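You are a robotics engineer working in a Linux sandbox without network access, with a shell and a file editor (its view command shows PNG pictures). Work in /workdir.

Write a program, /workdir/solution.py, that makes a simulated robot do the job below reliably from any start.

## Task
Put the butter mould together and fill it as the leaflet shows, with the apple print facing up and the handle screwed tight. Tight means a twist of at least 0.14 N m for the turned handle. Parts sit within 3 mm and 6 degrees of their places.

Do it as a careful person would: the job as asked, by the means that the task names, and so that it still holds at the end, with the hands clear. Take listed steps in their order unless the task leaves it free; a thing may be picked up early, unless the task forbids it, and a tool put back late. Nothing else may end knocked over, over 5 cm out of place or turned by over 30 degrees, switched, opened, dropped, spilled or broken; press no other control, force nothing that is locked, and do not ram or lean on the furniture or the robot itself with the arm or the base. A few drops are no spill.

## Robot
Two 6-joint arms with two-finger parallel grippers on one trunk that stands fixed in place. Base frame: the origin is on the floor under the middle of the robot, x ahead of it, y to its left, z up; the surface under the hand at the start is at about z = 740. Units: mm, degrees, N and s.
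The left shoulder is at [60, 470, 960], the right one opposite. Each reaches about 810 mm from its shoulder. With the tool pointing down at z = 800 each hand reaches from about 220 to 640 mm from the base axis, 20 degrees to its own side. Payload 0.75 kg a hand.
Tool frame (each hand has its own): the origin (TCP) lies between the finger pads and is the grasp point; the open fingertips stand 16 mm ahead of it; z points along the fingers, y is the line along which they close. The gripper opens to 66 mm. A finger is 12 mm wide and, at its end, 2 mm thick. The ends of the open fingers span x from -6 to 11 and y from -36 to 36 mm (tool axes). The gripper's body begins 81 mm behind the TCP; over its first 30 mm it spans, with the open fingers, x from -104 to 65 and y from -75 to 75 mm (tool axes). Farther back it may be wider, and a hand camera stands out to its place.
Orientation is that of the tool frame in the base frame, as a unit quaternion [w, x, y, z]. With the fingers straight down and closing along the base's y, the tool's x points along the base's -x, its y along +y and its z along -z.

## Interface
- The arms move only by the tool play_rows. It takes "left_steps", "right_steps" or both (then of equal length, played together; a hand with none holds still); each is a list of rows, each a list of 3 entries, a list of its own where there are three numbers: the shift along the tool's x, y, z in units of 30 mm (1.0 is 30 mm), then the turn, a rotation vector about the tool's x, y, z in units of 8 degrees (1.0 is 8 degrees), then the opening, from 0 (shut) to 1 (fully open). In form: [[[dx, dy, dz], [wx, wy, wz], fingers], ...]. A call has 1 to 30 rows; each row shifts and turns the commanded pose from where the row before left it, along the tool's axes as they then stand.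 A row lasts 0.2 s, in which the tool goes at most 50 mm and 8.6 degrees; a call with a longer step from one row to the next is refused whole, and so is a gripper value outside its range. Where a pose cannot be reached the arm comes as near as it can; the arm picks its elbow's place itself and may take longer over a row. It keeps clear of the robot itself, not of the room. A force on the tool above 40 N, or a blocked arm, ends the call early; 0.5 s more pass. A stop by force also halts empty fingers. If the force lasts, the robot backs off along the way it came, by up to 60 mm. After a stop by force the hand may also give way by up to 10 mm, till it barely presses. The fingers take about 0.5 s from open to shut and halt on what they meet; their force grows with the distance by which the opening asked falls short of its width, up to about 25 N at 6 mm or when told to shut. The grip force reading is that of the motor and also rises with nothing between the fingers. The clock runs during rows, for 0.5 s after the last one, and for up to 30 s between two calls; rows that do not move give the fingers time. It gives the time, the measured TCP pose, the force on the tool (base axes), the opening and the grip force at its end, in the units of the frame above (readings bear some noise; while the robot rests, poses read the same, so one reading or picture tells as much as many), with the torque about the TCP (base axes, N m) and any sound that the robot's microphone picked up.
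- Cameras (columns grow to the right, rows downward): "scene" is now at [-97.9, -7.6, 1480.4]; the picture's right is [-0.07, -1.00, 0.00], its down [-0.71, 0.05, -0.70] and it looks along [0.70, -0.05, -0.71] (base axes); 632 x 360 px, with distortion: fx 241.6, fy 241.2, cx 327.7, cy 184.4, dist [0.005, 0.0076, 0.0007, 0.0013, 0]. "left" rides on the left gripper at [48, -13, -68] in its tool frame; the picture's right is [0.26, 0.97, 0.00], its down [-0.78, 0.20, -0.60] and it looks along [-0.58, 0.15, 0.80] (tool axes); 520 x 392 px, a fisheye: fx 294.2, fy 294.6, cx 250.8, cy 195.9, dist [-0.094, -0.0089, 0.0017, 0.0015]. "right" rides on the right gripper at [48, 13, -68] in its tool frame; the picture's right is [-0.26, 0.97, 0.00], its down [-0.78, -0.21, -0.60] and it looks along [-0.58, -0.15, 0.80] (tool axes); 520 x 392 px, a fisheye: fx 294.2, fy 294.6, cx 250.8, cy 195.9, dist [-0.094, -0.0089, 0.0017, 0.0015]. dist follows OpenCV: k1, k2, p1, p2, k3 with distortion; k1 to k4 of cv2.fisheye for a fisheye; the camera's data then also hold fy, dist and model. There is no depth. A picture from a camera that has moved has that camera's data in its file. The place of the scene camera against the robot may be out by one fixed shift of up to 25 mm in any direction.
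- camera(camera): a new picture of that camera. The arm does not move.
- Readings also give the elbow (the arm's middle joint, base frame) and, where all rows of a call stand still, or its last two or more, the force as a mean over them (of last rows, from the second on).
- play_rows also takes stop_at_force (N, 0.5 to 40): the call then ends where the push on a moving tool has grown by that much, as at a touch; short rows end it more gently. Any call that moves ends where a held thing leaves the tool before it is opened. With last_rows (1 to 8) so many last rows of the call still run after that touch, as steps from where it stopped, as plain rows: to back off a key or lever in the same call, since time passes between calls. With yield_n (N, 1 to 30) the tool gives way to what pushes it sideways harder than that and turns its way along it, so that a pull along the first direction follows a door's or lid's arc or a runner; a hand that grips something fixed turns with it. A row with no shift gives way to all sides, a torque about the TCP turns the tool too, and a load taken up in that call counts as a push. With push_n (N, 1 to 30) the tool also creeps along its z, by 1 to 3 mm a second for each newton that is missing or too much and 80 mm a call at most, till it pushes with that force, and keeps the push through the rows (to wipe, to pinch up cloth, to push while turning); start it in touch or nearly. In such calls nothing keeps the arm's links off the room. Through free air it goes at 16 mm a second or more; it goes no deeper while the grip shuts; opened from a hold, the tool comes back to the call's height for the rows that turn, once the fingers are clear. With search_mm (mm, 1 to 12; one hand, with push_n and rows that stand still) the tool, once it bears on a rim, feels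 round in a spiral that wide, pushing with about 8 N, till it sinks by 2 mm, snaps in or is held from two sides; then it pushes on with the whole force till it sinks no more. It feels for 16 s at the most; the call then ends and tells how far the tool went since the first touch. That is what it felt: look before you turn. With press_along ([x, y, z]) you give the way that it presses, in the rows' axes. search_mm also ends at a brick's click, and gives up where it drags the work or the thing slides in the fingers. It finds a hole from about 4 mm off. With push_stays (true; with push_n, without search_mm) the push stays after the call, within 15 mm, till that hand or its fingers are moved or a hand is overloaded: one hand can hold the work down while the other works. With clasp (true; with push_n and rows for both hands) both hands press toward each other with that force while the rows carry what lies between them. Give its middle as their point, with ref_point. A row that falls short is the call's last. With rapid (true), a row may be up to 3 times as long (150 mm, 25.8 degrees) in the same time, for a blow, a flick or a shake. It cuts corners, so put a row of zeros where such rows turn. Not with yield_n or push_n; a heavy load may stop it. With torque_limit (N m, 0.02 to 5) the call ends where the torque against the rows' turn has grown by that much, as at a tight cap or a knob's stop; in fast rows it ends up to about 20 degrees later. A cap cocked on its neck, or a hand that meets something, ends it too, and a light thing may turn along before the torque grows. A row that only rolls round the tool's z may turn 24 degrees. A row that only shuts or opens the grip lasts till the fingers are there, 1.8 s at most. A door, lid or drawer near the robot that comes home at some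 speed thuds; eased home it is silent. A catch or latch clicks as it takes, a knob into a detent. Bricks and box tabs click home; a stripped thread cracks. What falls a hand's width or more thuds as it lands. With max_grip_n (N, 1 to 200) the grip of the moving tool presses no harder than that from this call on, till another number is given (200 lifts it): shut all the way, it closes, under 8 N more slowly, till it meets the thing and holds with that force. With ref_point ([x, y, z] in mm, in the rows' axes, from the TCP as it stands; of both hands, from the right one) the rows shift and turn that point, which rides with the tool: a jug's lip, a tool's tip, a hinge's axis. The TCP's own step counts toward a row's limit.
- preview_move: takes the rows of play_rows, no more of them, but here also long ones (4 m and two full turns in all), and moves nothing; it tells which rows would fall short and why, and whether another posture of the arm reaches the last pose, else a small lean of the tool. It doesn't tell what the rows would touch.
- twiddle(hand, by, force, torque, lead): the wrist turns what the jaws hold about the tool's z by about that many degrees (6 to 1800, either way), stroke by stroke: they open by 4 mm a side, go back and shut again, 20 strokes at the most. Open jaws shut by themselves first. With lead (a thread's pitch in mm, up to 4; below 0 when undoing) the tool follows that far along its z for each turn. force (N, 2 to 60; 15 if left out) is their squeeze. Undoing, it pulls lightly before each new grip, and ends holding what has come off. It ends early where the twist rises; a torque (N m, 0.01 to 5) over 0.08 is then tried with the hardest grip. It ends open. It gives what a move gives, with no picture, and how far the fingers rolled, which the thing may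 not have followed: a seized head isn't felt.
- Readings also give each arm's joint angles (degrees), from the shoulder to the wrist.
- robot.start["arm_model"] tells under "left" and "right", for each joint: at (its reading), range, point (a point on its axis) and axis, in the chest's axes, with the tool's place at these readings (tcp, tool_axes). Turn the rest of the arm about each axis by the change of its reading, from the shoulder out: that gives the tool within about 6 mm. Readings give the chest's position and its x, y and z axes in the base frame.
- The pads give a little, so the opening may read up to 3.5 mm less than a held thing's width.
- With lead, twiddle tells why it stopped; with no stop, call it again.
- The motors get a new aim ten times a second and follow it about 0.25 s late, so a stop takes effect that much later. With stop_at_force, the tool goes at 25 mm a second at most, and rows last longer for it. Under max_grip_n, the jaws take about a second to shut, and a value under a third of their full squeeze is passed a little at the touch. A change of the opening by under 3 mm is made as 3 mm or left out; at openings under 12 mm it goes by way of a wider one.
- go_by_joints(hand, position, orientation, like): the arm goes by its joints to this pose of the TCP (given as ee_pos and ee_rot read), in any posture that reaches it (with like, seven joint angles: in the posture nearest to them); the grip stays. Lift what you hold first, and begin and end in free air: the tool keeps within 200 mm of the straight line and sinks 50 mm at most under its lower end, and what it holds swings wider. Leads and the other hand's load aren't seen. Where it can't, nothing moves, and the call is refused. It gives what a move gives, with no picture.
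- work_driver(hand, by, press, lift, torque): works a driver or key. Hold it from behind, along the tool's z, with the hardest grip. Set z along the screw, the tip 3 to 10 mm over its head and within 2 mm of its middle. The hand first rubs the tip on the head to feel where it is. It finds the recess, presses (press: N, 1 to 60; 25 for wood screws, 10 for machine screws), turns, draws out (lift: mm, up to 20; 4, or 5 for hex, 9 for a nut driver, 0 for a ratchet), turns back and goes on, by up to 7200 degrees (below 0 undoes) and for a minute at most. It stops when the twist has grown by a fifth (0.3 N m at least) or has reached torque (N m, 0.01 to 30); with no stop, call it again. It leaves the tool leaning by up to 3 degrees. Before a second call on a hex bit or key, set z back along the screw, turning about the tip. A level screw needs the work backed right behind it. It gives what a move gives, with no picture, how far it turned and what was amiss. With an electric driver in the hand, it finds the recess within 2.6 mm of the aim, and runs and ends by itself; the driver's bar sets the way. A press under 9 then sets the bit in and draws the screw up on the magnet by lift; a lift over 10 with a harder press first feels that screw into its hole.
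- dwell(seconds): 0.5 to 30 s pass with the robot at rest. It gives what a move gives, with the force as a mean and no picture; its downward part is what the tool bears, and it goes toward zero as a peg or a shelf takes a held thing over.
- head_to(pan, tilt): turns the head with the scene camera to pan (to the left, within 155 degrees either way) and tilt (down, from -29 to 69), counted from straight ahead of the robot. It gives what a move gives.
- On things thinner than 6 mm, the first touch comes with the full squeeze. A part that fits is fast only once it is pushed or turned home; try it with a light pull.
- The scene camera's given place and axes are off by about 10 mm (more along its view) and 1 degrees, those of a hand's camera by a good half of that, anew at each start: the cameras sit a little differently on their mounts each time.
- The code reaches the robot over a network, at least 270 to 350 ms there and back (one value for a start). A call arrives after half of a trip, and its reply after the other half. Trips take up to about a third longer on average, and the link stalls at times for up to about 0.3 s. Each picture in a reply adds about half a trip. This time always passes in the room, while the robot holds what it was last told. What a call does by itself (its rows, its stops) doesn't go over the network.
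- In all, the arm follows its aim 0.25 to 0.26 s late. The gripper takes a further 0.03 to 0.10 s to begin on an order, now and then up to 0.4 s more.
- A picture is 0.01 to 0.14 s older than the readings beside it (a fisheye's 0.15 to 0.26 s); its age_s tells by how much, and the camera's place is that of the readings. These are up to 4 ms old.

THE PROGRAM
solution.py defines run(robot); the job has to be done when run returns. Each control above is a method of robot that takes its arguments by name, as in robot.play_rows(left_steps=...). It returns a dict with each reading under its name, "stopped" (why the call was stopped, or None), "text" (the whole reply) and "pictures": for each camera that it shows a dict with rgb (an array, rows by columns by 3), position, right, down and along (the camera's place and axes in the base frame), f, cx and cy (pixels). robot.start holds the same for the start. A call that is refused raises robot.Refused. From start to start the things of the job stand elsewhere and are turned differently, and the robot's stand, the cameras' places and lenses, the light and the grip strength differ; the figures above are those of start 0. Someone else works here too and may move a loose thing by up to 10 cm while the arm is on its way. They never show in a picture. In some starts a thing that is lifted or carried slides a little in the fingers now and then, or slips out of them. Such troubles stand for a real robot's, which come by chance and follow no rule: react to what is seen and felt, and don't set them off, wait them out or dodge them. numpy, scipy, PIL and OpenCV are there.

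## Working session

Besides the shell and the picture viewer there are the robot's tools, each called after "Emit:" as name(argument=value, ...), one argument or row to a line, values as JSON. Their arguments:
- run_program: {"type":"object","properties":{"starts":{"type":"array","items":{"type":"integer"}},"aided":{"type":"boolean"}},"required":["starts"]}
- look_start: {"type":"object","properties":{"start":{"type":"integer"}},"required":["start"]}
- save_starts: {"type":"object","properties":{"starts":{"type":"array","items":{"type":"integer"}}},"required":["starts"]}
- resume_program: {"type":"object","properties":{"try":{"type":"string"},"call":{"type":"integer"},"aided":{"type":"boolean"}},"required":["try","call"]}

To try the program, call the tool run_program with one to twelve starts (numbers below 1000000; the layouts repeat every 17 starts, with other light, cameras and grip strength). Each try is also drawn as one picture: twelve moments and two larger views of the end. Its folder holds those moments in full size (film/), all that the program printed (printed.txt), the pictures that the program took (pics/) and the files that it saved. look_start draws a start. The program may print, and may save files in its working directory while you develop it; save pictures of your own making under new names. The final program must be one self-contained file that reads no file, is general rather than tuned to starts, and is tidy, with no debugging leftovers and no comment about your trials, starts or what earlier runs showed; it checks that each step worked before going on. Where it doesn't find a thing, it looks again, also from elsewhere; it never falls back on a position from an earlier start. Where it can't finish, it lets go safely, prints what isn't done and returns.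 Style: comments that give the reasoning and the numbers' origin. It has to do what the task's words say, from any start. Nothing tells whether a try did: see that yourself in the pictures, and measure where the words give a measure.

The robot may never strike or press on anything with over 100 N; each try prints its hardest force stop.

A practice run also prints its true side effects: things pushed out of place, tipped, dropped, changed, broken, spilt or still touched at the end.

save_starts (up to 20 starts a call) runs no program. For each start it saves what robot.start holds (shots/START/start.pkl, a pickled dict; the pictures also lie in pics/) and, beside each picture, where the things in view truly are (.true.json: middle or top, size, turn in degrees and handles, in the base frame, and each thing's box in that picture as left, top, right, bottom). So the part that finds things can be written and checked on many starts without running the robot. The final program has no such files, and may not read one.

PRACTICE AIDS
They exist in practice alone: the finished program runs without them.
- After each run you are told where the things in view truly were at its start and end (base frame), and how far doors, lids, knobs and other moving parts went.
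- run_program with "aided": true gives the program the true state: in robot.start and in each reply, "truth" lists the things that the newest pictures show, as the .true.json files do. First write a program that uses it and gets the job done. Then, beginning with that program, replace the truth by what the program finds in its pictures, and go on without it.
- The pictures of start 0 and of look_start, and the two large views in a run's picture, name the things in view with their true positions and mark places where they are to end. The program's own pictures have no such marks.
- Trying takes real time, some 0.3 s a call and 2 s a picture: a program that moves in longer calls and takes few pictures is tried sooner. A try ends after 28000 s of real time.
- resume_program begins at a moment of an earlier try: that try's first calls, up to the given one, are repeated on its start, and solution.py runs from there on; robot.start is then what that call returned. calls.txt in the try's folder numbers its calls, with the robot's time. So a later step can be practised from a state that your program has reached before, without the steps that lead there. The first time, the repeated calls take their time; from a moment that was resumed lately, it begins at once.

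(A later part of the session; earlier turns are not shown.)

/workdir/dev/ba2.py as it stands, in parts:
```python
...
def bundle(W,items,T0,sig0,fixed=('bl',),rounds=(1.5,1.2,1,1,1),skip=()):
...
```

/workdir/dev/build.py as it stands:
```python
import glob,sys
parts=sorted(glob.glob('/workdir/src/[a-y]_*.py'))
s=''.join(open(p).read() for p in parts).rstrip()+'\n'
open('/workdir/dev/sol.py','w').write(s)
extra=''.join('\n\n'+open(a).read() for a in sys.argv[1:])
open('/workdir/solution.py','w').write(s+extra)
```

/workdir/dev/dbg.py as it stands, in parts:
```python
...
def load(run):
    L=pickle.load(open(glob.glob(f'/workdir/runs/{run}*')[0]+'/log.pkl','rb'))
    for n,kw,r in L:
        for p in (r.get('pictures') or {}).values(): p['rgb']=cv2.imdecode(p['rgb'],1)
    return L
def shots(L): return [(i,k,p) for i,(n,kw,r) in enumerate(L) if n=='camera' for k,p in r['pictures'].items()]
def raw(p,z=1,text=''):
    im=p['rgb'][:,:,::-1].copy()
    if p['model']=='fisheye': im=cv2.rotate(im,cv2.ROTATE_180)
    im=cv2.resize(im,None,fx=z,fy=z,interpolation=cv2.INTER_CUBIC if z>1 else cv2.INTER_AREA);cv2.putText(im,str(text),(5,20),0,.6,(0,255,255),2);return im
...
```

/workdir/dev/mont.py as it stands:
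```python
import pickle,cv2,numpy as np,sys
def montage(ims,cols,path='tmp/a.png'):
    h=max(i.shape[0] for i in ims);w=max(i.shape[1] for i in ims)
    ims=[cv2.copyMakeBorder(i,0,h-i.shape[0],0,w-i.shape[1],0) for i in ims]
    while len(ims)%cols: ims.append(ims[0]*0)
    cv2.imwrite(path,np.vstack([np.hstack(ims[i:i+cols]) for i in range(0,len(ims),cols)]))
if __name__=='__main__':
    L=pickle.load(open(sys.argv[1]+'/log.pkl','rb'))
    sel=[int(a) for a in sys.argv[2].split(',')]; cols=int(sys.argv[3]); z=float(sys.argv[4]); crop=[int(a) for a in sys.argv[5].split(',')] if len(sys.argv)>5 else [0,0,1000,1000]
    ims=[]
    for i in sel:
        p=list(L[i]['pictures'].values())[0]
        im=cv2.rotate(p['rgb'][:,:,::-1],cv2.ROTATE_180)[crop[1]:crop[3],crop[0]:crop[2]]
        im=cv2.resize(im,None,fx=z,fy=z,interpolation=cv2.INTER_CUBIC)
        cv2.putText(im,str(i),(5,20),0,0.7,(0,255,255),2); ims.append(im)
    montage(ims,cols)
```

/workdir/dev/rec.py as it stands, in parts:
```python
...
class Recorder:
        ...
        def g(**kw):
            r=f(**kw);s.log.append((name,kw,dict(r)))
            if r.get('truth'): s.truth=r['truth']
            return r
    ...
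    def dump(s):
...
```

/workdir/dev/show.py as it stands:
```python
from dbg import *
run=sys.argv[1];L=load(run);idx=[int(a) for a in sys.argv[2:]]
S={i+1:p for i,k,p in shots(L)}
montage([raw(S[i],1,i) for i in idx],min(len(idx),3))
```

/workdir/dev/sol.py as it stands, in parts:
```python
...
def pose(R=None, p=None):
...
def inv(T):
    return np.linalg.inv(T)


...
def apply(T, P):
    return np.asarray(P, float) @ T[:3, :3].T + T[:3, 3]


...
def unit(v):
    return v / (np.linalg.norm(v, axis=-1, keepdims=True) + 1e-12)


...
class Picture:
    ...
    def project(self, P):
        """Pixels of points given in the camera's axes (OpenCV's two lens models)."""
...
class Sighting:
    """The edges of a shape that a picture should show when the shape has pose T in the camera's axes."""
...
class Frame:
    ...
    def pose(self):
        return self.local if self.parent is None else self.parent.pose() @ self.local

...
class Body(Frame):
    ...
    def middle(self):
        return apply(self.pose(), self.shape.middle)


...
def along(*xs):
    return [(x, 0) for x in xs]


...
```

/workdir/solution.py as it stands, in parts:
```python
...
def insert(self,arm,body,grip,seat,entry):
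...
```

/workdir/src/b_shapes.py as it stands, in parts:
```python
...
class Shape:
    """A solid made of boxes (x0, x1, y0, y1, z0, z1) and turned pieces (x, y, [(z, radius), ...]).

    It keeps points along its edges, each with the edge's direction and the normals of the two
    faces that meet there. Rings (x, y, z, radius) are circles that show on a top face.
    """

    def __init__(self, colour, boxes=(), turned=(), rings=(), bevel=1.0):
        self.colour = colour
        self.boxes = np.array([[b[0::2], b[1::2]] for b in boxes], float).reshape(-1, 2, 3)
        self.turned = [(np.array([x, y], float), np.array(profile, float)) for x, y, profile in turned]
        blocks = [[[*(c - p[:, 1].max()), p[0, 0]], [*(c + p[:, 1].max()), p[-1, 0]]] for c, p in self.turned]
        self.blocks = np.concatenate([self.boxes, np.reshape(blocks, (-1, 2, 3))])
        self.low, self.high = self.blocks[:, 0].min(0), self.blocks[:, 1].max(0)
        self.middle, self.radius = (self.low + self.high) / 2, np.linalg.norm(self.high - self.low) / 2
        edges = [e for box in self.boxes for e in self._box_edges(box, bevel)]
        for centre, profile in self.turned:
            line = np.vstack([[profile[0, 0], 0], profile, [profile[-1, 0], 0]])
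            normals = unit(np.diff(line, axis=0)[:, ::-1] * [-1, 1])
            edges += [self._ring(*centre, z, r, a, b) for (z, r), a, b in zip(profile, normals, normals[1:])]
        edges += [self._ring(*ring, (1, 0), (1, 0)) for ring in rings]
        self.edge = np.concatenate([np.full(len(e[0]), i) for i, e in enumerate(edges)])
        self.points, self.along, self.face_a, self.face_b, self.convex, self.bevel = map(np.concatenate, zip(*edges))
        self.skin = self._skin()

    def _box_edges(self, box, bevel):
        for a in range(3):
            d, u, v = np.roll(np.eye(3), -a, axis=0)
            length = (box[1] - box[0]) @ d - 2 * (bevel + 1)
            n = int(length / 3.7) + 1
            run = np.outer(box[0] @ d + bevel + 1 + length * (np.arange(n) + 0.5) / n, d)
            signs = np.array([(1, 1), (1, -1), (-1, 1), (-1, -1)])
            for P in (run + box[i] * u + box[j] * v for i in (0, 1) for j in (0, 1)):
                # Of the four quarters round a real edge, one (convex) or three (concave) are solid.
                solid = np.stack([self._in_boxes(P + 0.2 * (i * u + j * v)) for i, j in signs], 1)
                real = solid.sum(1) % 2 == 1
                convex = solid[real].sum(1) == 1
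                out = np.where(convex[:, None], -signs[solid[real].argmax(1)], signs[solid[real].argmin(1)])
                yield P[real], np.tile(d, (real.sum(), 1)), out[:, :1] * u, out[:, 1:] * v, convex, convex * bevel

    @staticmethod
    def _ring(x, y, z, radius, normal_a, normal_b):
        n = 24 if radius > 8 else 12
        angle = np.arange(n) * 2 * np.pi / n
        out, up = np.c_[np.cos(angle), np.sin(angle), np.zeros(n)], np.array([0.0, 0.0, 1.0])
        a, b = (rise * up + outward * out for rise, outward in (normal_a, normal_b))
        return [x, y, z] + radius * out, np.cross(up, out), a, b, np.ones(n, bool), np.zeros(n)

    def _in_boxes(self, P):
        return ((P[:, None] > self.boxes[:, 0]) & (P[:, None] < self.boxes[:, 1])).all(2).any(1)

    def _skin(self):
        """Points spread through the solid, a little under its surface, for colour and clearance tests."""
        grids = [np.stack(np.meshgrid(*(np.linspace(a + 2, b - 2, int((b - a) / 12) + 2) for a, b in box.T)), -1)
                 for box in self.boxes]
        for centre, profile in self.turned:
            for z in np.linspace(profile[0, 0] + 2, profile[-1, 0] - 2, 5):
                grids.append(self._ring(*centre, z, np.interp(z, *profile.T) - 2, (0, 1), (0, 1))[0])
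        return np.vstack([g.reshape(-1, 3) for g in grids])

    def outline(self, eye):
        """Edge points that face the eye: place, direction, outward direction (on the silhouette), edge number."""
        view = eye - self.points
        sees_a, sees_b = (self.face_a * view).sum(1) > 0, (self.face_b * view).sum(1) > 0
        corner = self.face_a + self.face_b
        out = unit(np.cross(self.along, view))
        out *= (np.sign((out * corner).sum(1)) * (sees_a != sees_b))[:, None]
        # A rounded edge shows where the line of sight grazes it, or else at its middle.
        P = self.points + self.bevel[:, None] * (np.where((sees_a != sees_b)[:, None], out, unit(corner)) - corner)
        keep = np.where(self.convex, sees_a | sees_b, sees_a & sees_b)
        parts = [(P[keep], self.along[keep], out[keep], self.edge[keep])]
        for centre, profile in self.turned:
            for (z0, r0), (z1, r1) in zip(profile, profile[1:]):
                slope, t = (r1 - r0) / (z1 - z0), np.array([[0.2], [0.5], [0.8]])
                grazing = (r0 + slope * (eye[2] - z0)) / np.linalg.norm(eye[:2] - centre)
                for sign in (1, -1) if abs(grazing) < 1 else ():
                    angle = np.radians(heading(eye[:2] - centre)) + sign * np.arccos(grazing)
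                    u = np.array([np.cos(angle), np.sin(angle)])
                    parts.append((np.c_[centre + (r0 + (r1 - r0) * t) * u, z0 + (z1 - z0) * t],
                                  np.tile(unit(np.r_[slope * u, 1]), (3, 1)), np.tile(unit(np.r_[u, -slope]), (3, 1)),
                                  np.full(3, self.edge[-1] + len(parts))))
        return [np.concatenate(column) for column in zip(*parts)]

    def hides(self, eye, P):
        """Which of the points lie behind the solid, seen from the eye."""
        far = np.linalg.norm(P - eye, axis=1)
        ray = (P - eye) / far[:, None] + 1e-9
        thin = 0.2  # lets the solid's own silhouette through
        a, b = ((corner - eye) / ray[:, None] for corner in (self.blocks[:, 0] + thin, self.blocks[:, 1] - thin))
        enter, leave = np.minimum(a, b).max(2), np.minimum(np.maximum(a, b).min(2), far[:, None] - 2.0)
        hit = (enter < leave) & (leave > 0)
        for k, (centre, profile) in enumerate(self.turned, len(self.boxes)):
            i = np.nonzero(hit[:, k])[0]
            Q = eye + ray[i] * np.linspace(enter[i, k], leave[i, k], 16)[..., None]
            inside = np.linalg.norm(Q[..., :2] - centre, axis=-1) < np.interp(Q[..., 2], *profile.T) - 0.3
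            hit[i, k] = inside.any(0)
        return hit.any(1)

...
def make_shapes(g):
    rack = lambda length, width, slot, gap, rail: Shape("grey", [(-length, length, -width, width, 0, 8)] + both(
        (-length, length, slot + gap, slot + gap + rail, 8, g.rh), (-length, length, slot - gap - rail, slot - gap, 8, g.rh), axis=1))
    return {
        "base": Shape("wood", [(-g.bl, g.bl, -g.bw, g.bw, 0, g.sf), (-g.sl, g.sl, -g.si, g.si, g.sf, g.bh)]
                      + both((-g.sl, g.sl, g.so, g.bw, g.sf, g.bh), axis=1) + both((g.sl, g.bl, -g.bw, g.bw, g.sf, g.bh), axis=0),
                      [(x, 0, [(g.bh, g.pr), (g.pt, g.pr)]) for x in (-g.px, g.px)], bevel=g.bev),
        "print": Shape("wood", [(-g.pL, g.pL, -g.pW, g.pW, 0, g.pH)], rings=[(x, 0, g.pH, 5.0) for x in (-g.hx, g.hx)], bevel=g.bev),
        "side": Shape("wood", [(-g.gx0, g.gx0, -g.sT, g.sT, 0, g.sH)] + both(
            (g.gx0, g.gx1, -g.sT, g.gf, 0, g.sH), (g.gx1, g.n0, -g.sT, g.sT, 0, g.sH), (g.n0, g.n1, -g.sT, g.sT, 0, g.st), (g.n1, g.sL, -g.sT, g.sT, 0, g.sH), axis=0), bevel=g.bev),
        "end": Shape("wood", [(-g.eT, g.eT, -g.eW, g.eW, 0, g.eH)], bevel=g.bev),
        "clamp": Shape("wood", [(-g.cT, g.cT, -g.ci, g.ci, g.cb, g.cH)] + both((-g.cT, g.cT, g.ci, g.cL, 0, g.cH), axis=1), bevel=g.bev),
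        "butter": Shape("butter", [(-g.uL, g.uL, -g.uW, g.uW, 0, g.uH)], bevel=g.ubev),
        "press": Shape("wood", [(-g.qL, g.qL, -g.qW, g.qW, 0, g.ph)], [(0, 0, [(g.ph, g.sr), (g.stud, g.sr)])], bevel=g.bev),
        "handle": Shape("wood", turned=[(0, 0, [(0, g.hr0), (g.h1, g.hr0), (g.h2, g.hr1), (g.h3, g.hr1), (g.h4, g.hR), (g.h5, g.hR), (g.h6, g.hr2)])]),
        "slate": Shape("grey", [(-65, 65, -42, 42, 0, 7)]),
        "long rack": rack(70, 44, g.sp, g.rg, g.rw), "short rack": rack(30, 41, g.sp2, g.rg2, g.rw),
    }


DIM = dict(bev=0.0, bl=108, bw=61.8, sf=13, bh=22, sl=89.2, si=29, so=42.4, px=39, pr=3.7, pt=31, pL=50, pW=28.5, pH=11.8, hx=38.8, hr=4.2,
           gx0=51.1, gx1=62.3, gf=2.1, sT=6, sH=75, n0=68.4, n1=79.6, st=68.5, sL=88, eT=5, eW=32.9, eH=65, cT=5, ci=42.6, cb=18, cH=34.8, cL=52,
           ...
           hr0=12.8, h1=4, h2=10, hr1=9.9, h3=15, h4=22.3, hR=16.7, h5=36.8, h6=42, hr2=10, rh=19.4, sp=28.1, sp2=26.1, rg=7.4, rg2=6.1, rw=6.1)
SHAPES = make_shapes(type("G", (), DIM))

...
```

View /workdir/tmp/a.png

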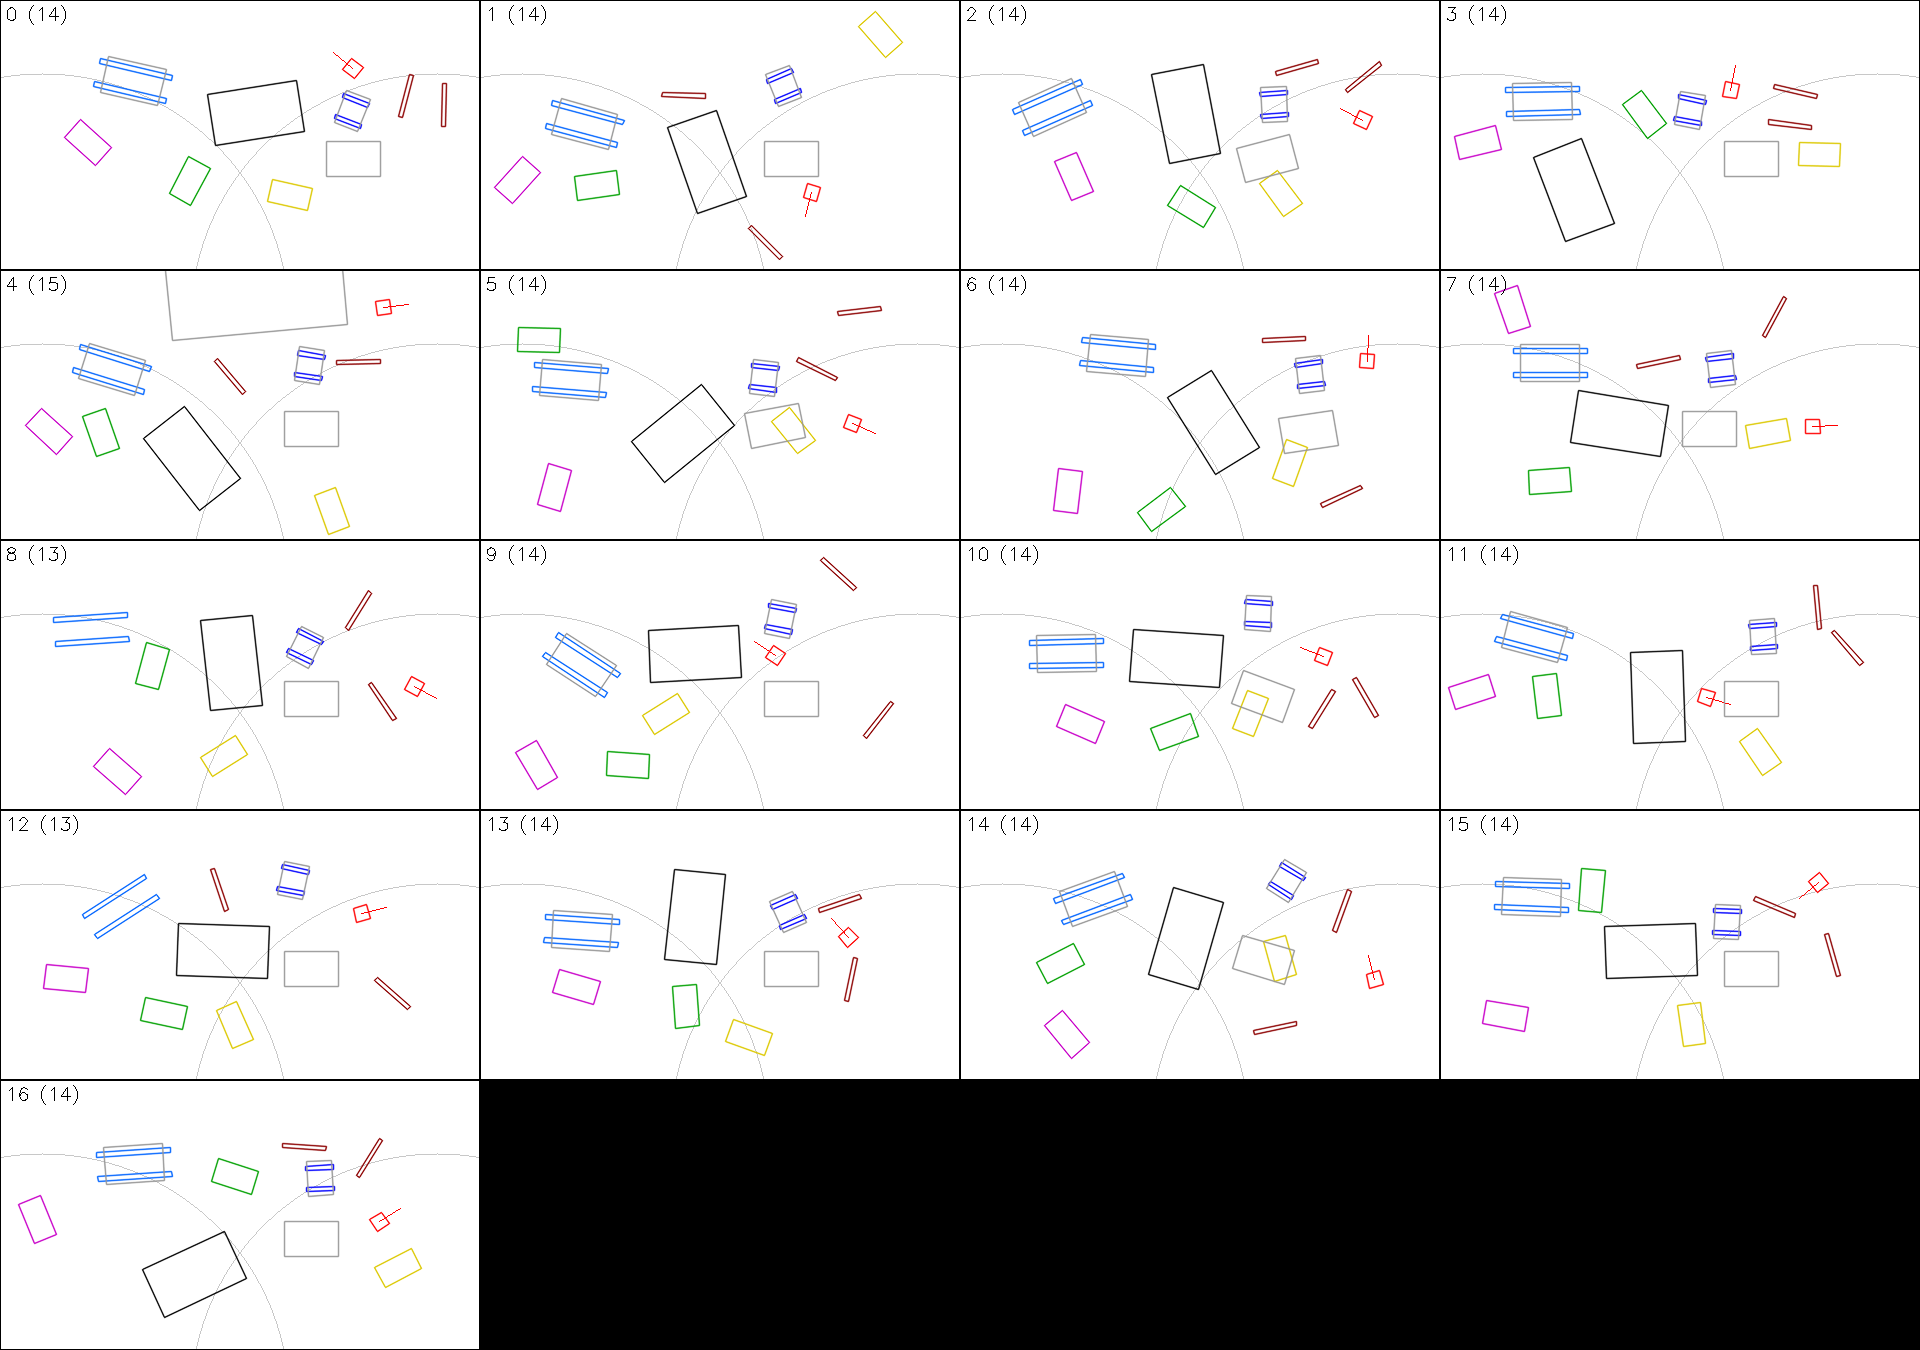

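```bash
cd /workdir && cat dev/ba2.py dev/crops.py && python - <<'E'
import json
d=json.load(open('shots/11/pics/'+[f for f in __import__('os').listdir('shots/11/pics') if 'scene' in f and 'true' in f][0]))
for t in d['things']: print({k:v for k,v in t.items() if k not in('box',)})
E
python dev/show.py 017 62 64 77 113 148 152 187 191 173
```

```text
from dbg import *
import sol
def bundle(W,items,T0,sig0,fixed=('bl',),rounds=(1.5,1.2,1,1,1),skip=()):
    "items: (pic, camera pose); bodies in W static"
    d=dict(DIM);keys=[k for k in d if k not in skip];nd=len(keys);B=W.bodies;nb=len(B);N=nd+6*nb+6*len(items);C=[c for _,c in items]
    for sig in rounds:
        S=make_shapes(type('G',(),d));S1={}
        for k,key in enumerate(keys):
            for e in(.01,-.01):
                s=make_shapes(type('G',(),{**d,key:d[key]+e}))
                if all(len(s[n].points)==len(S[n].points) for n in S): break
            S1[k]=(e,{n:s[n] for n in S if len(s[n].points)==len(S[n].points) and (np.abs(s[n].points-S[n].points).max()>1e-7 or np.abs(s[n].bevel-S[n].bevel).max()>1e-7)})
        for b in B: b.shape=S[b.kind]
        H=np.zeros((N,N));g=np.zeros(N);rs=[]
        for i,(pic,_) in enumerate(items):
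            oth=[(b.shape,inv(C[i])@b.pose()) for b in B]
            for bi,b in enumerate(B):
                T=oth[bi][1]
                if np.linalg.norm(T[:3,3])>330: continue
                s=Sighting(pic,b.shape,T,oth)
                if len(s.points)<15: continue
                eye=inv(T)[:3,3];P0=b.shape.outline(eye)[0];idx=np.linalg.norm(s.points[:,None]-P0,axis=2).argmin(1)
                uv,n,J=s.linearise(T);J=np.einsum('ni,nij->nj',n,J);off,w=pic.find_edges(uv,n,sig)
                w=w/(1+(off/(.6*sig))**2)**2*np.where(s.out.any(1),1,.5);rs+=list(off[w>.2]);w=w/(.09*(2+.5*np.bincount(s.edge,w)[s.edge]))
                cols=[];JJ=[]
                for k,(e,ss) in S1.items():
                    if b.kind in ss:
                        P1=ss[b.kind].outline(eye)[0]
                        if len(P1)==len(P0): cols.append(k);JJ.append(np.clip(((P1-P0)[idx]*J[:,:3]).sum(1)/e,-8,8))
                JJ+=list(J.T)+list((-J@adjoint(inv(T))).T);cols+=list(nd+6*bi+np.arange(6))+list(nd+6*nb+6*i+np.arange(6))
                JJ=np.array(JJ).T;H[np.ix_(cols,cols)]+=JJ.T@(JJ*w[:,None]);g[cols]+=JJ.T@(w*off)
        for k,key in enumerate(keys):
            s_=.02 if key in fixed else 2;H[k,k]+=1/s_**2;g[k]+=(DIM[key]-d[key])/s_**2
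        for bi,b in enumerate(B):
            j=nd+6*bi+np.arange(6);H[j,j]+=1/sig0[bi]**2;g[j]+=unstep(inv(b.pose())@T0[bi])/sig0[bi]**2
        j=np.arange(nd+6*nb,N);H[j,j]+=np.tile([1,1,1,10,10,10],len(items))
        x=np.linalg.solve(H,g)
        for k,key in enumerate(keys): d[key]+=x[k]
        for bi,b in enumerate(B): b.correct(x[nd+6*bi:][:6])
        for i in range(len(C)): C[i]=C[i]@step(x[nd+6*nb+6*i:][:6])
        print(sig,np.std(rs).round(3),len(rs))
    sd=np.sqrt(np.diag(np.linalg.inv(H)))
    print(' '.join(f'{k}={d[k]:.2f}({sd[i]:.2f})' for i,k in enumerate(keys)))
    for bi,b in enumerate(B): print(b.kind,unstep(inv(T0[bi])@b.pose()))
    return d,C
if __name__=='__main__':
    L=pickle.load(open('runs/005_start13/log.pkl','rb'));TH=pickle.load(open('tmp/ba13.pkl','rb'))[1]
    W=World();A={s:Linkage(W,s,readq(L[0]['state'],s)) for s in('left','right')};T0=[];S0=[]
    for t in TH:
        T=truepose(t);sg=np.array([.4,.4,.02,.02,.02,.4] if t['tilt']<45 else [.3,.5,.5,.5,1,.5])
        if KIND[t['name']] in('side','end'): sg[3:5]=.1
        Body(W,KIND[t['name']],None,T,sg);T0.append(T);S0.append(sg)
    items=[]
    for n,i in enumerate([33,34,35]+list(range(62))):
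        r=L[i];s=list(r['pictures'])[0]
        for k in A: A[k].moved_to(readq(r['state'],k));A[k].width=66
        p=Picture(r['pictures'][s],A[s]);W.mask_robot(p);o=W.observe(p)
        if n>2: items.append((p,A[s].camera.pose()))
    bundle(W,items,T0,S0)
from dbg import *
L=pickle.load(open('runs/005_start13/log.pkl','rb'));TH=pickle.load(open('tmp/ba13.pkl','rb'))[1]
W=World();A={s:Linkage(W,s,readq(L[0]['state'],s)) for s in('left','right')};T0=[];S0=[]
for t in TH:
    T=truepose(t);sg=np.array([.4,.4,.02,.02,.02,.4] if t['tilt']<45 else [.3,.5,.5,.5,1,.5])
    Body(W,KIND[t['name']],None,T,sg)
C={}
for n,i in enumerate([33,34,35]+list(range(62))):
    r=L[i];s=list(r['pictures'])[0]
    for k in A: A[k].moved_to(readq(r['state'],k));A[k].width=66
    p=Picture(r['pictures'][s],A[s]);W.mask_robot(p);o=W.observe(p)
    for b in W.bodies:
        T=inv(A[s].camera.pose())@b.pose();v=W.sighting(p,b.shape,T,[b]).in_view
        if v>.8 and n>2:
            uv=p.project(apply(T,b.shape.points));C.setdefault(b.kind,[]).append((np.linalg.norm(apply(T,b.shape.middle)),i,uv,r['pictures'][s]['rgb'],inv(T)[:3,3]))
ims=[]
for k,m in(('clamp',3),('side',3),('end',2),('press',1)):
    c=sorted(C[k],key=lambda c:c[0]*(1+abs(unit(c[4])[2])**2*1.5))[:m]
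    for d,i,uv,rgb,eye in c:
        lo=np.maximum(uv.min(0)-8,0).astype(int);hi=(uv.max(0)+8).astype(int);im=cv2.rotate(np.ascontiguousarray(rgb[lo[1]:hi[1],lo[0]:hi[0],::-1]),cv2.ROTATE_180)
        z=min(620/im.shape[1],420/im.shape[0]);im=cv2.resize(np.clip(im*1.4,0,255).astype(np.uint8),None,fx=z,fy=z,interpolation=cv2.INTER_CUBIC);ims.append(im)
montage(ims,3)
{'name': 'mould base', 'centre': [449.0, 53.0, 756.0], 'size': [216.0, 124.0, 33.0], 'yaw': -178.0, 'tilt': 0, 'foot_top_z': [740.0, 773.0]}
{'name': 'apple print board', 'centre': [451.0, 317.0, 746.0], 'size': [100.0, 57.0, 12.0], 'yaw': 7.0, 'tilt': 0, 'foot_top_z': [740.0, 752.0]}
{'name': 'grooved side', 'centre': [564.0, 354.0, 786.0], 'size': [176.0, 12.0, 76.0], 'yaw': -105.0, 'tilt': 0, 'foot_top_z': [748.0, 824.0]}
{'name': 'end board', 'centre': [568.0, -199.0, 781.0], 'size': [10.0, 66.0, 66.0], 'yaw': 3.0, 'tilt': 0, 'foot_top_z': [748.0, 814.0]}
{'name': 'mould clamp', 'centre': [664.0, -327.0, 759.0], 'size': [10.0, 104.0, 37.0], 'yaw': 95.0, 'tilt': 0, 'foot_top_z': [740.0, 777.0]}
{'name': 'grooved side', 'centre': [618.0, 340.0, 786.0], 'size': [176.0, 12.0, 76.0], 'yaw': 75.0, 'tilt': 0, 'foot_top_z': [748.0, 824.0]}
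{'name': 'end board', 'centre': [619.0, -197.0, 781.0], 'size': [10.0, 66.0, 66.0], 'yaw': 3.0, 'tilt': 0, 'foot_top_z': [748.0, 814.0]}
{'name': 'mould clamp', 'centre': [566.0, -398.0, 759.0], 'size': [10.0, 104.0, 37.0], 'yaw': -49.0, 'tilt': 0, 'foot_top_z': [740.0, 777.0]}
{'name': 'butter block', 'centre': [318.0, -191.0, 762.0], 'size': [98.0, 54.0, 44.0], 'yaw': -145.0, 'tilt': 0, 'foot_top_z': [740.0, 784.0]}
{'name': 'pressing board', 'centre': [461.0, 496.0, 755.0], 'size': [101.0, 57.0, 30.0], 'yaw': 108.0, 'tilt': 0, 'foot_top_z': [740.0, 770.0]}
{'name': 'turned handle', 'centre': [449.0, -62.0, 757.0], 'size': [34.0, 34.0, 42.0], 'yaw': 72.0, 'tilt': 90, 'foot_top_z': [740.0, 774.0]}
{'name': 'butter slate', 'centre': [445.0, -170.0, 743.0], 'size': [130.0, 84.0, 7.0], 'yaw': -90.0, 'tilt': 0, 'foot_top_z': [740.0, 747.0]}
{'name': 'short rack', 'centre': [593.0, -198.0, 750.0], 'size': [60.0, 82.0, 20.0], 'yaw': -87.0, 'tilt': 0, 'foot_top_z': [740.0, 760.0]}
```

View /workdir/tmp/a.png

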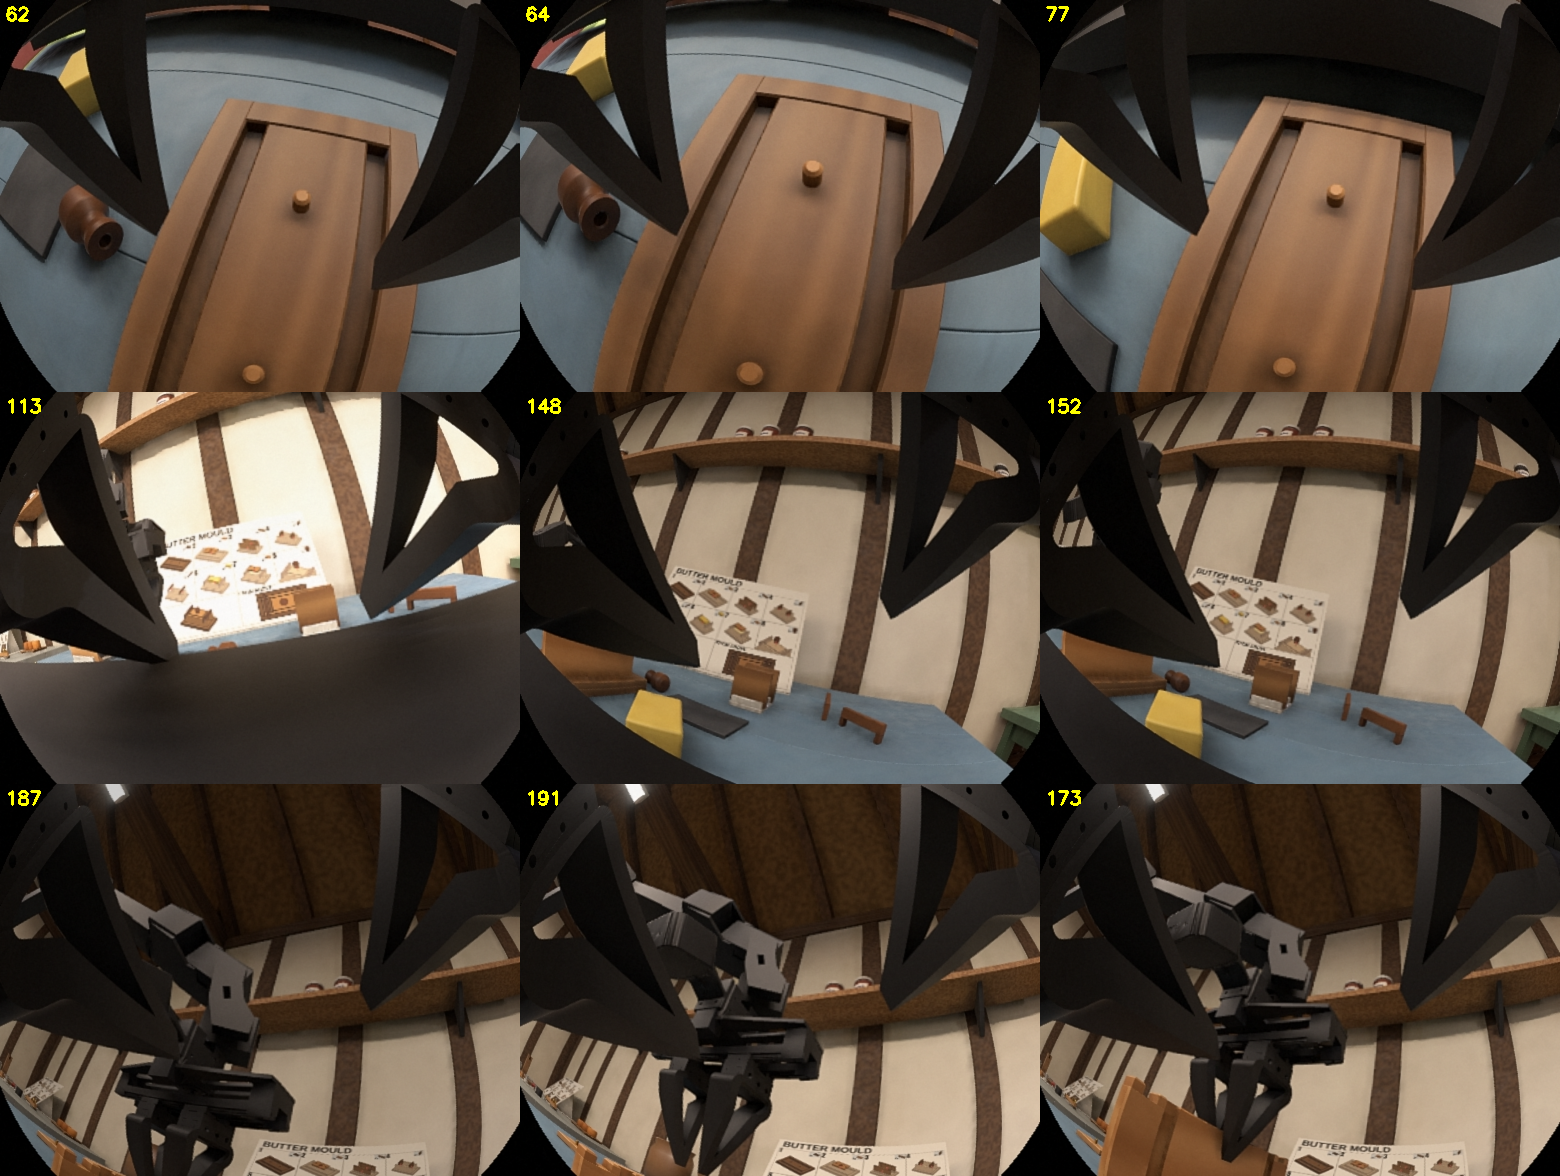

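```bash
cd /workdir && cat > tmp/z.py <<'E'
import sys;sys.path.insert(0,'dev')
from dbg import *
L=load('017');S={i+1:p for i,k,p in shots(L)}
def crop(i,x0,y0,x1,y1,z):
    im=raw(S[i],1)[y0:y1,x0:x1];return cv2.resize(np.clip(im*1.35,0,255).astype(np.uint8),None,fx=z,fy=z,interpolation=cv2.INTER_CUBIC)
montage([crop(64,130,60,440,390,2.6),crop(147,100,60,410,390,2.6)],2)
for i,(n,kw,r) in enumerate(L):
    if 'out of reach' in r.get('text',''): print(i,[l for l in r['text'].split('\n') if 'reach' in l],[k for k in r if k not in('text',)][:60] if i<93 else '');
print(L[106][2]['text'][-700:])
E
python tmp/z.py | cut -c1-900 | head -20
```

```text
91 ["right hand out of reach, approached as far as the arm can: row 13 (row 13: the arm would meet the robot's body; short by 3.0 mm and 1.0 degrees)"] ['stopped', 'clock', 'left_ee_pos', 'left_ee_rot', 'left_force', 'left_wrist_torque', 'left_gripper_width', 'left_gripper_force', 'left_joint angles', 'left_elbow', 'right_ee_pos', 'right_ee_rot', 'right_force', 'right_wrist_torque', 'right_gripper_width', 'right_gripper_force', 'right_joint angles', 'right_elbow', 'right hand out of reach, approached as far as the arm can', "right joints allow a turn about the tool's z of", 'chest position', 'chest axes', 'head pan, tilt', 'pictures']
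113 ["right hand out of reach, approached as far as the arm can: row 3 (row 3: the arm would meet the robot's body; short by 39.0 mm and 3.0 degrees)"] 
114 ["right hand out of reach, approached as far as the arm can: row 1 (row 1: the arm would meet the robot's body; short by 10.0 mm and 3.0 degrees)"] 
129 ["right hand out of reach, approached as far as the arm can: row 1 (row 1: the arm would meet the robot's body; short by 41.0 mm and 8.0 degrees)"] 
130 ["right hand out of reach, approached as far as the arm can: row 4 (row 4: the arm would meet the robot's body; short by 4.0 mm and 5.0 degrees)"] 
131 ["right hand out of reach, approached as far as the arm can: row 4 (row 4: the arm would meet the robot's body; short by 4.0 mm and 1.0 degrees)"] 
152 ["right hand out of reach, approached as far as the arm can: row 1 (row 1: the arm would meet the robot's body; short by 11.0 mm and 4.0 degrees)"] 
168 ["right hand out of reach, approached as far as the arm can: row 6 (row 6: the arm would meet the robot's body; short by 15.0 mm and 7.0 degrees)"] 
170 ["right hand out of reach, approached as far as the arm can: row 13 (row 13: the arm would meet the robot's body; short by 28.0 mm and 5.0 degrees)"] 
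193 ['right hand out of reach, approached as far as the arm can: row 5 (row 5: joint 5 at its end (1 is at the shoulder); short by 17.0 mm and 8.0 degrees)'] 
[203.9, -203.3, 859.2]
right_ee_rot: [0.471, -0.173, 0.861, 0.082]
right_force: [0.3, -0.9, 1.8]
right_mean force: [8.74, -7.25, 14.6]
right_wrist_torque: [0.11, 0.31, 0.24]
right_gripper_width: 65.6
right_gripper_force: 0.1
right_joint angles: [93.4, 8.1, 0.0, 151.3, -93.5, 53.2, 153.7]
right_elbow: [53.8, -368.9, 1249.1]
left joints allow a turn about the tool's z of: [230.0, -110.0]
```

View /workdir/tmp/a.png

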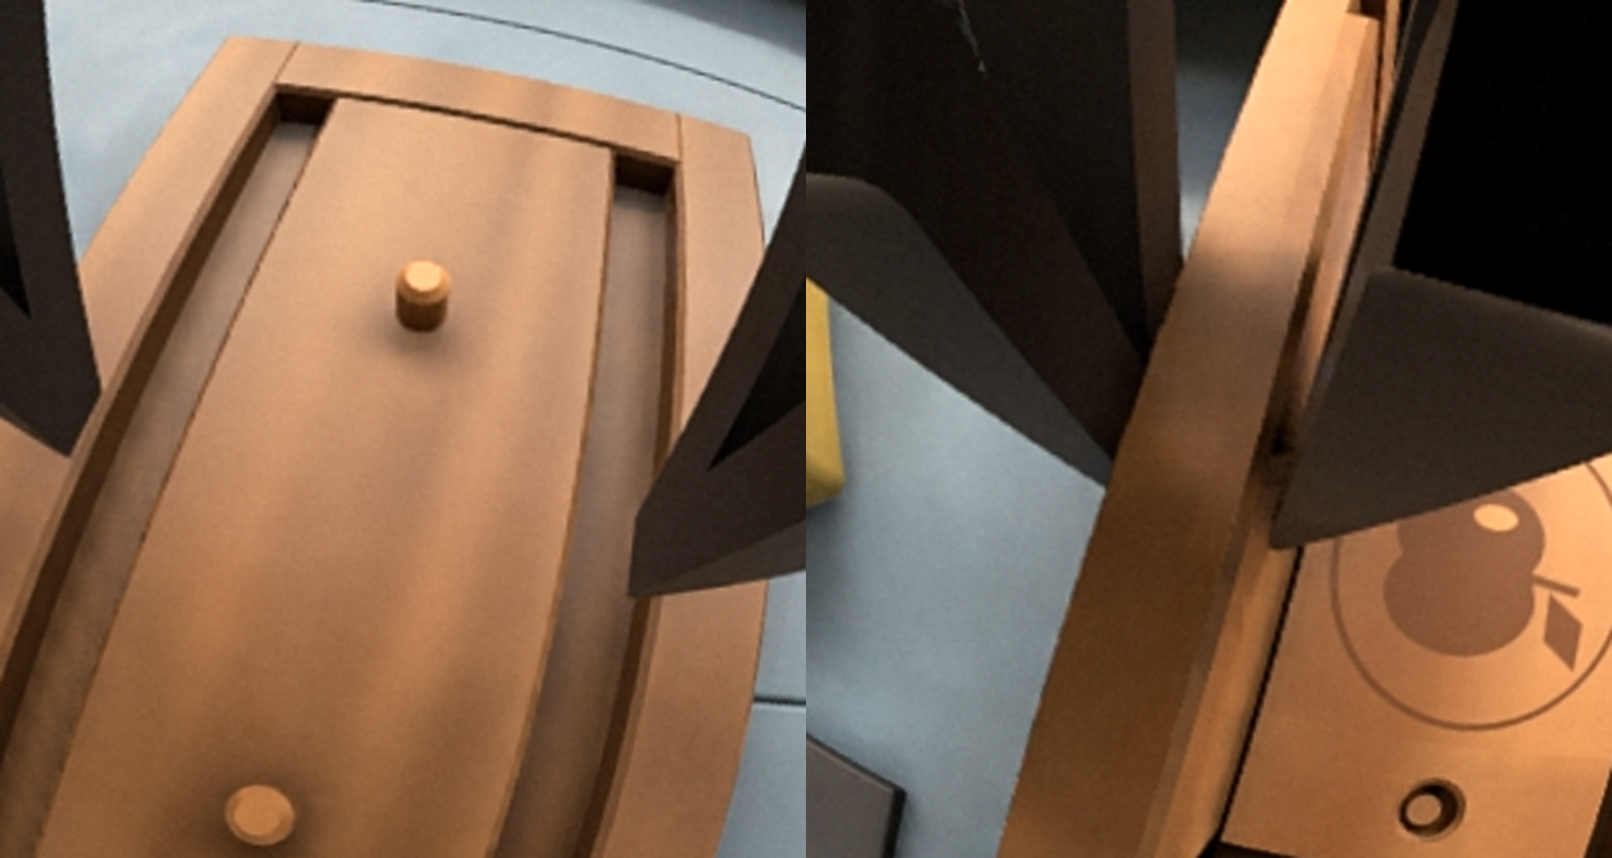

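```bash
cd /workdir && cp -r src tmp/src_v1 && python - <<'E'
import re
p='src/b_shapes.py';s=open(p).read()
old=s[s.index('    It keeps points along its edges'):s.index('    def _in_boxes')]
new='''    It keeps points along its edges, each with the edge's direction and the normals of the two
    faces that meet there. Rings (x, y, z, radius) are circles that show on a top face.
    chamfer(x, y, z) gives the size of the chamfer on the outer edge at that place.
    """

    def __init__(self, colour, boxes=(), turned=(), rings=(), chamfer=lambda x, y, z: 0.0):
        self.colour = colour
        self.boxes = np.array([[b[0::2], b[1::2]] for b in boxes], float).reshape(-1, 2, 3)
        self.turned = [(np.array([x, y], float), np.array(profile, float)) for x, y, profile in turned]
        blocks = [[[*(c - p[:, 1].max()), p[0, 0]], [*(c + p[:, 1].max()), p[-1, 0]]] for c, p in self.turned]
        self.blocks = np.concatenate([self.boxes, np.reshape(blocks, (-1, 2, 3))])
        self.low, self.high = self.blocks[:, 0].min(0), self.blocks[:, 1].max(0)
        self.middle, self.radius = (self.low + self.high) / 2, np.linalg.norm(self.high - self.low) / 2
        edges = [e for box in self.boxes for e in self._box_edges(box, chamfer)]
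        for centre, profile in self.turned:
            line = np.vstack([[profile[0, 0], 0], profile, [profile[-1, 0], 0]])
            normals = unit(np.diff(line, axis=0)[:, ::-1] * [-1, 1])
            edges += [self._ring(*centre, z, r, a, b) for (z, r), a, b in zip(profile, normals, normals[1:])]
        edges += [self._ring(*ring, (1, 0), (1, 0)) for ring in rings]
        self.edge = np.concatenate([np.full(len(e[0]), i) for i, e in enumerate(edges)])
        self.points, self.along, self.face_a, self.face_b, self.convex = map(np.concatenate, zip(*edges))
        self.skin = self._skin()

    def _box_edges(self, box, chamfer):
        signs = np.array([(1, 1), (1, -1), (-1, 1), (-1, -1)])
        for axis, i, j in itertools.product(range(3), (0, 1), (0, 1)):
            d, u, v = np.roll(np.eye(3), -axis, axis=0)
            length = (box[1] - box[0]) @ d - 2
            n = int(length / 3.7) + 1
            P = np.outer(box[0] @ d + 1 + length * (np.arange(n) + 0.5) / n, d) + box[i] * u + box[j] * v
            # Of the four quarters round a real edge, one (convex) or three (concave) are solid.
            solid = np.stack([self._in_boxes(P + 0.2 * (s * u + t * v)) for s, t in signs], 1)
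            P, solid = P[solid.sum(1) % 2 == 1], solid[solid.sum(1) % 2 == 1]
            convex = solid.sum(1) == 1
            out = np.where(convex[:, None], -signs[solid.argmax(1)], signs[solid.argmin(1)])
            a, b, d, size = out[:, :1] * u, out[:, 1:] * v, np.tile(d, (len(P), 1)), (chamfer(*P.T) * convex)[:, None]
            cut, slant = size[:, 0] > 0, unit(a + b)
            yield P - size * b, d, a, np.where(cut[:, None], slant, b), convex
            yield [column[cut] for column in (P - size * a, d, slant, b, convex)]

    @staticmethod
    def _ring(x, y, z, radius, normal_a, normal_b):
        n = 24 if radius > 8 else 12
        angle = np.arange(n) * 2 * np.pi / n
        out, up = np.c_[np.cos(angle), np.sin(angle), np.zeros(n)], np.array([0.0, 0.0, 1.0])
        a, b = (rise * up + outward * out for rise, outward in (normal_a, normal_b))
        return [x, y, z] + radius * out, np.cross(up, out), a, b, np.ones(n, bool)

'''
s=s.replace(old,new)
s=s.replace('''        corner = self.face_a + self.face_b
        out = unit(np.cross(self.along, view))
        out *= (np.sign((out * corner).sum(1)) * (sees_a != sees_b))[:, None]
        # A rounded edge shows where the line of sight grazes it, or else at its middle.
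        P = self.points + self.bevel[:, None] * (np.where((sees_a != sees_b)[:, None], out, unit(corner)) - corner)
        keep = np.where(self.convex, sees_a | sees_b, sees_a & sees_b)
        parts = [(P[keep], self.along[keep], out[keep], self.edge[keep])]
''','''        out = unit(np.cross(self.along, view))
        out *= (np.sign((out * (self.face_a + self.face_b)).sum(1)) * (sees_a != sees_b))[:, None]
        keep = np.where(self.convex, sees_a | sees_b, sees_a & sees_b)
        parts = [(self.points[keep], self.along[keep], out[keep], self.edge[keep])]
''')
s=s.replace('far[:, None] - 2.0)','far[:, None] - 2.5)')
s=s.replace('''[(x, 0, [(g.bh, g.pr), (g.pt, g.pr)]) for x in (-g.px, g.px)], bevel=g.bev),''','''[(x, 0, [(g.bh, g.pr), (g.pt - g.pc, g.pr), (g.pt, g.pr - g.pc)]) for x in (-g.px, g.px)],
                      chamfer=lambda x, y, z: g.c_b * (abs(x) < 100) * (abs(y) < 50) * (z > 23)),''')
s=s.replace('''g.sH), axis=0), bevel=g.bev),''','''g.sH), axis=0),
            chamfer=lambda x, y, z: g.c_s * (z > 75) * (y > -5) * (abs(x) < 87.5)),''')
s=s.replace('''0, g.cH), axis=1), bevel=g.bev),''','''0, g.cH), axis=1), chamfer=lambda x, y, z: g.c_c * (z > 36) * (abs(x) > 4.4)),''')
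s=s.replace('''bevel=g.ubev),''','''chamfer=lambda x, y, z: g.c_u),''')
s=s.replace('''[(g.ph, g.sr), (g.stud, g.sr)])], bevel=g.bev),''','''[(g.ph, g.sr), (g.stud - g.sc, g.sr), (g.stud, g.sr - g.sc)])]),''')
s=s.replace(', bevel=g.bev)',')')
old=s[s.index('DIM = dict'):s.index('SHAPES = make')]
s=s.replace(old,'''DIM = dict(bl=108, bw=61.8, sf=14, bh=24, sl=88.6, si=29.2, so=42.0, px=39, pr=4, pt=33, pc=1.3, pL=50, pW=28.5, pH=11.8, hx=38.8, c_b=1.5, c_s=1.8, c_c=2.0, c_u=2.0, sc=1.0,
           gx0=51.1, gx1=62.3, gf=2.1, sT=6, sH=76, n0=68.4, n1=79.6, st=69.5, sL=88, eT=5, eW=32.9, eH=65.5, cT=5, ci=42.6, cb=19, cH=37, cL=52,
           uL=49.1, uW=27, uH=44.2, qL=50.2, qW=28.2, ph=15.5, sr=3.9, stud=30,
           hr0=12.8, h1=4, h2=10, hr1=9.9, h3=15, h4=22.3, hR=16.7, h5=36.8, h6=42, hr2=10, rh=19.4, sp=28.1, sp2=26.1, rg=7.4, rg2=6.1, rw=6.1)
''')
open(p,'w').write(s)
p='dev/ba2.py';s=open(p).read()
s=s.replace(" and (np.abs(s[n].points-S[n].points).max()>1e-7 or np.abs(s[n].bevel-S[n].bevel).max()>1e-7)"," and np.abs(s[n].points-S[n].points).max()>1e-7")
s=s.replace("    bundle(W,items,T0,S0)","""    d,C=bundle(W,items,T0,S0)
    pickle.dump((d,[b.pose() for b in W.bodies]),open('tmp/ba_out.pkl','wb'))
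    ims=[]
    for k,m in(('base',2),('clamp',2),('side',3),('end',1),('press',1)):
        c=[]
        for (p,_),cam in zip(items,C):
            for b in W.bodies:
                if b.kind==k:
                    T=inv(cam)@b.pose();sg=Sighting(p,b.shape,T,[(o.shape,inv(cam)@o.pose() if o is not b else T) for o in W.bodies])
                    if sg.in_view>.75: c.append((np.linalg.norm(apply(T,b.shape.middle))*(1+abs(unit(inv(T)[:3,3])[2])**2*1.5),len(c),p,p.project(apply(T,sg.points))))
        for _,_,p,uv in sorted(c)[:m]:
            lo=np.maximum(uv.min(0)-8,0).astype(int);hi=(uv.max(0)+8).astype(int);im=np.ascontiguousarray(p.rgb[lo[1]:hi[1],lo[0]:hi[0],::-1])
            z=min(640/im.shape[1],440/im.shape[0]);im=cv2.resize(np.clip(im*1.4,0,255).astype(np.uint8),None,fx=z,fy=z,interpolation=cv2.INTER_CUBIC)
            for u in uv: cv2.circle(im,tuple(np.round((u-lo+.5)*z*16-8).astype(int)),12,(0,255,0),-1,cv2.LINE_AA,4)
            ims.append(cv2.rotate(im,cv2.ROTATE_180))
    montage(ims,3)""")
open(p,'w').write(s)
E
python dev/build.py && time python dev/ba2.py
```

```text
1.5 0.404 25020
1.2 0.296 26378
1 0.256 24976
1 0.252 25202
1 0.258 22362
bl=107.99(0.02) bw=61.66(0.05) sf=13.08(0.13) bh=22.41(0.09) sl=89.34(0.09) si=29.03(0.04) so=42.48(0.05) px=39.21(0.05) pr=3.79(0.03) pt=32.39(0.11) pc=1.33(0.07) pL=50.06(0.06) pW=28.51(0.04) pH=11.71(0.09) hx=39.02(0.09) c_b=1.50(2.00) c_s=1.09(0.03) c_c=2.00(2.00) c_u=1.62(0.06) sc=0.87(0.08) gx0=51.25(0.04) gx1=62.42(0.05) gf=2.24(0.04) sT=5.94(0.01) sH=75.38(0.08) n0=68.68(0.05) n1=79.92(0.06) st=68.39(0.10) sL=88.16(0.05) eT=5.02(0.02) eW=32.99(0.03) eH=65.05(0.07) cT=4.97(0.02) ci=42.69(0.05) cb=17.51(0.09) cH=35.03(0.09) cL=52.25(0.04) uL=48.76(0.07) uW=26.80(0.05) uH=43.64(0.12) qL=50.15(0.05) qW=28.14(0.04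) ph=14.87(0.11) sr=3.83(0.04) stud=29.34(0.14) hr0=12.81(0.03) h1=3.98(0.08) h2=10.14(0.09) hr1=9.93(0.04) h3=14.68(0.09) h4=22.40(0.09) hR=16.68(0.03) h5=36.91(0.08) h6=42.00(0.08) hr2=10.18(0.10) rh=18.31(0.07) sp=28.21(0.03) sp2=26.24(0.03) rg=7.35(0.04) rg2=6.27(0.04) rw=5.99(0.04)
base [ 0.59  0.44  0.01 -0.    0.02 -0.05]
print [ 0.26 -1.07 -0.01 -0.   -0.   -0.03]
side [-0.36 -0.39 -0.   -0.05 -0.01  0.42]
end [ 0.35 -0.71  0.01  0.06  0.1   0.4 ]
clamp [-1.09  0.37  0.02  0.   -0.   -0.01]
side [ 0.89 -0.6   0.01  0.01  0.04  0.41]
end [ 0.35 -0.13 -0.    0.05  0.03  0.43]
clamp [ 0.26 -1.27  0.    0.01  0.    0.27]
butter [ 0.09 -0.71  0.   -0.   -0.    0.13]
press [ 0.38  0.86  0.   -0.01  0.   -0.15]
handle [-1.01  0.61 -1.18 -0.45  0.15  0.  ]
short rack [-0.04  0.44  0.   -0.01 -0.    0.07]
slate [ 0.19 -0.79 -0.03  0.    0.01  0.03]
long rack [-0.35 -0.11 -0.01  0.   -0.   -0.16]
real	0m27.499s
user	0m32.724s
sys	0m0.668s
```

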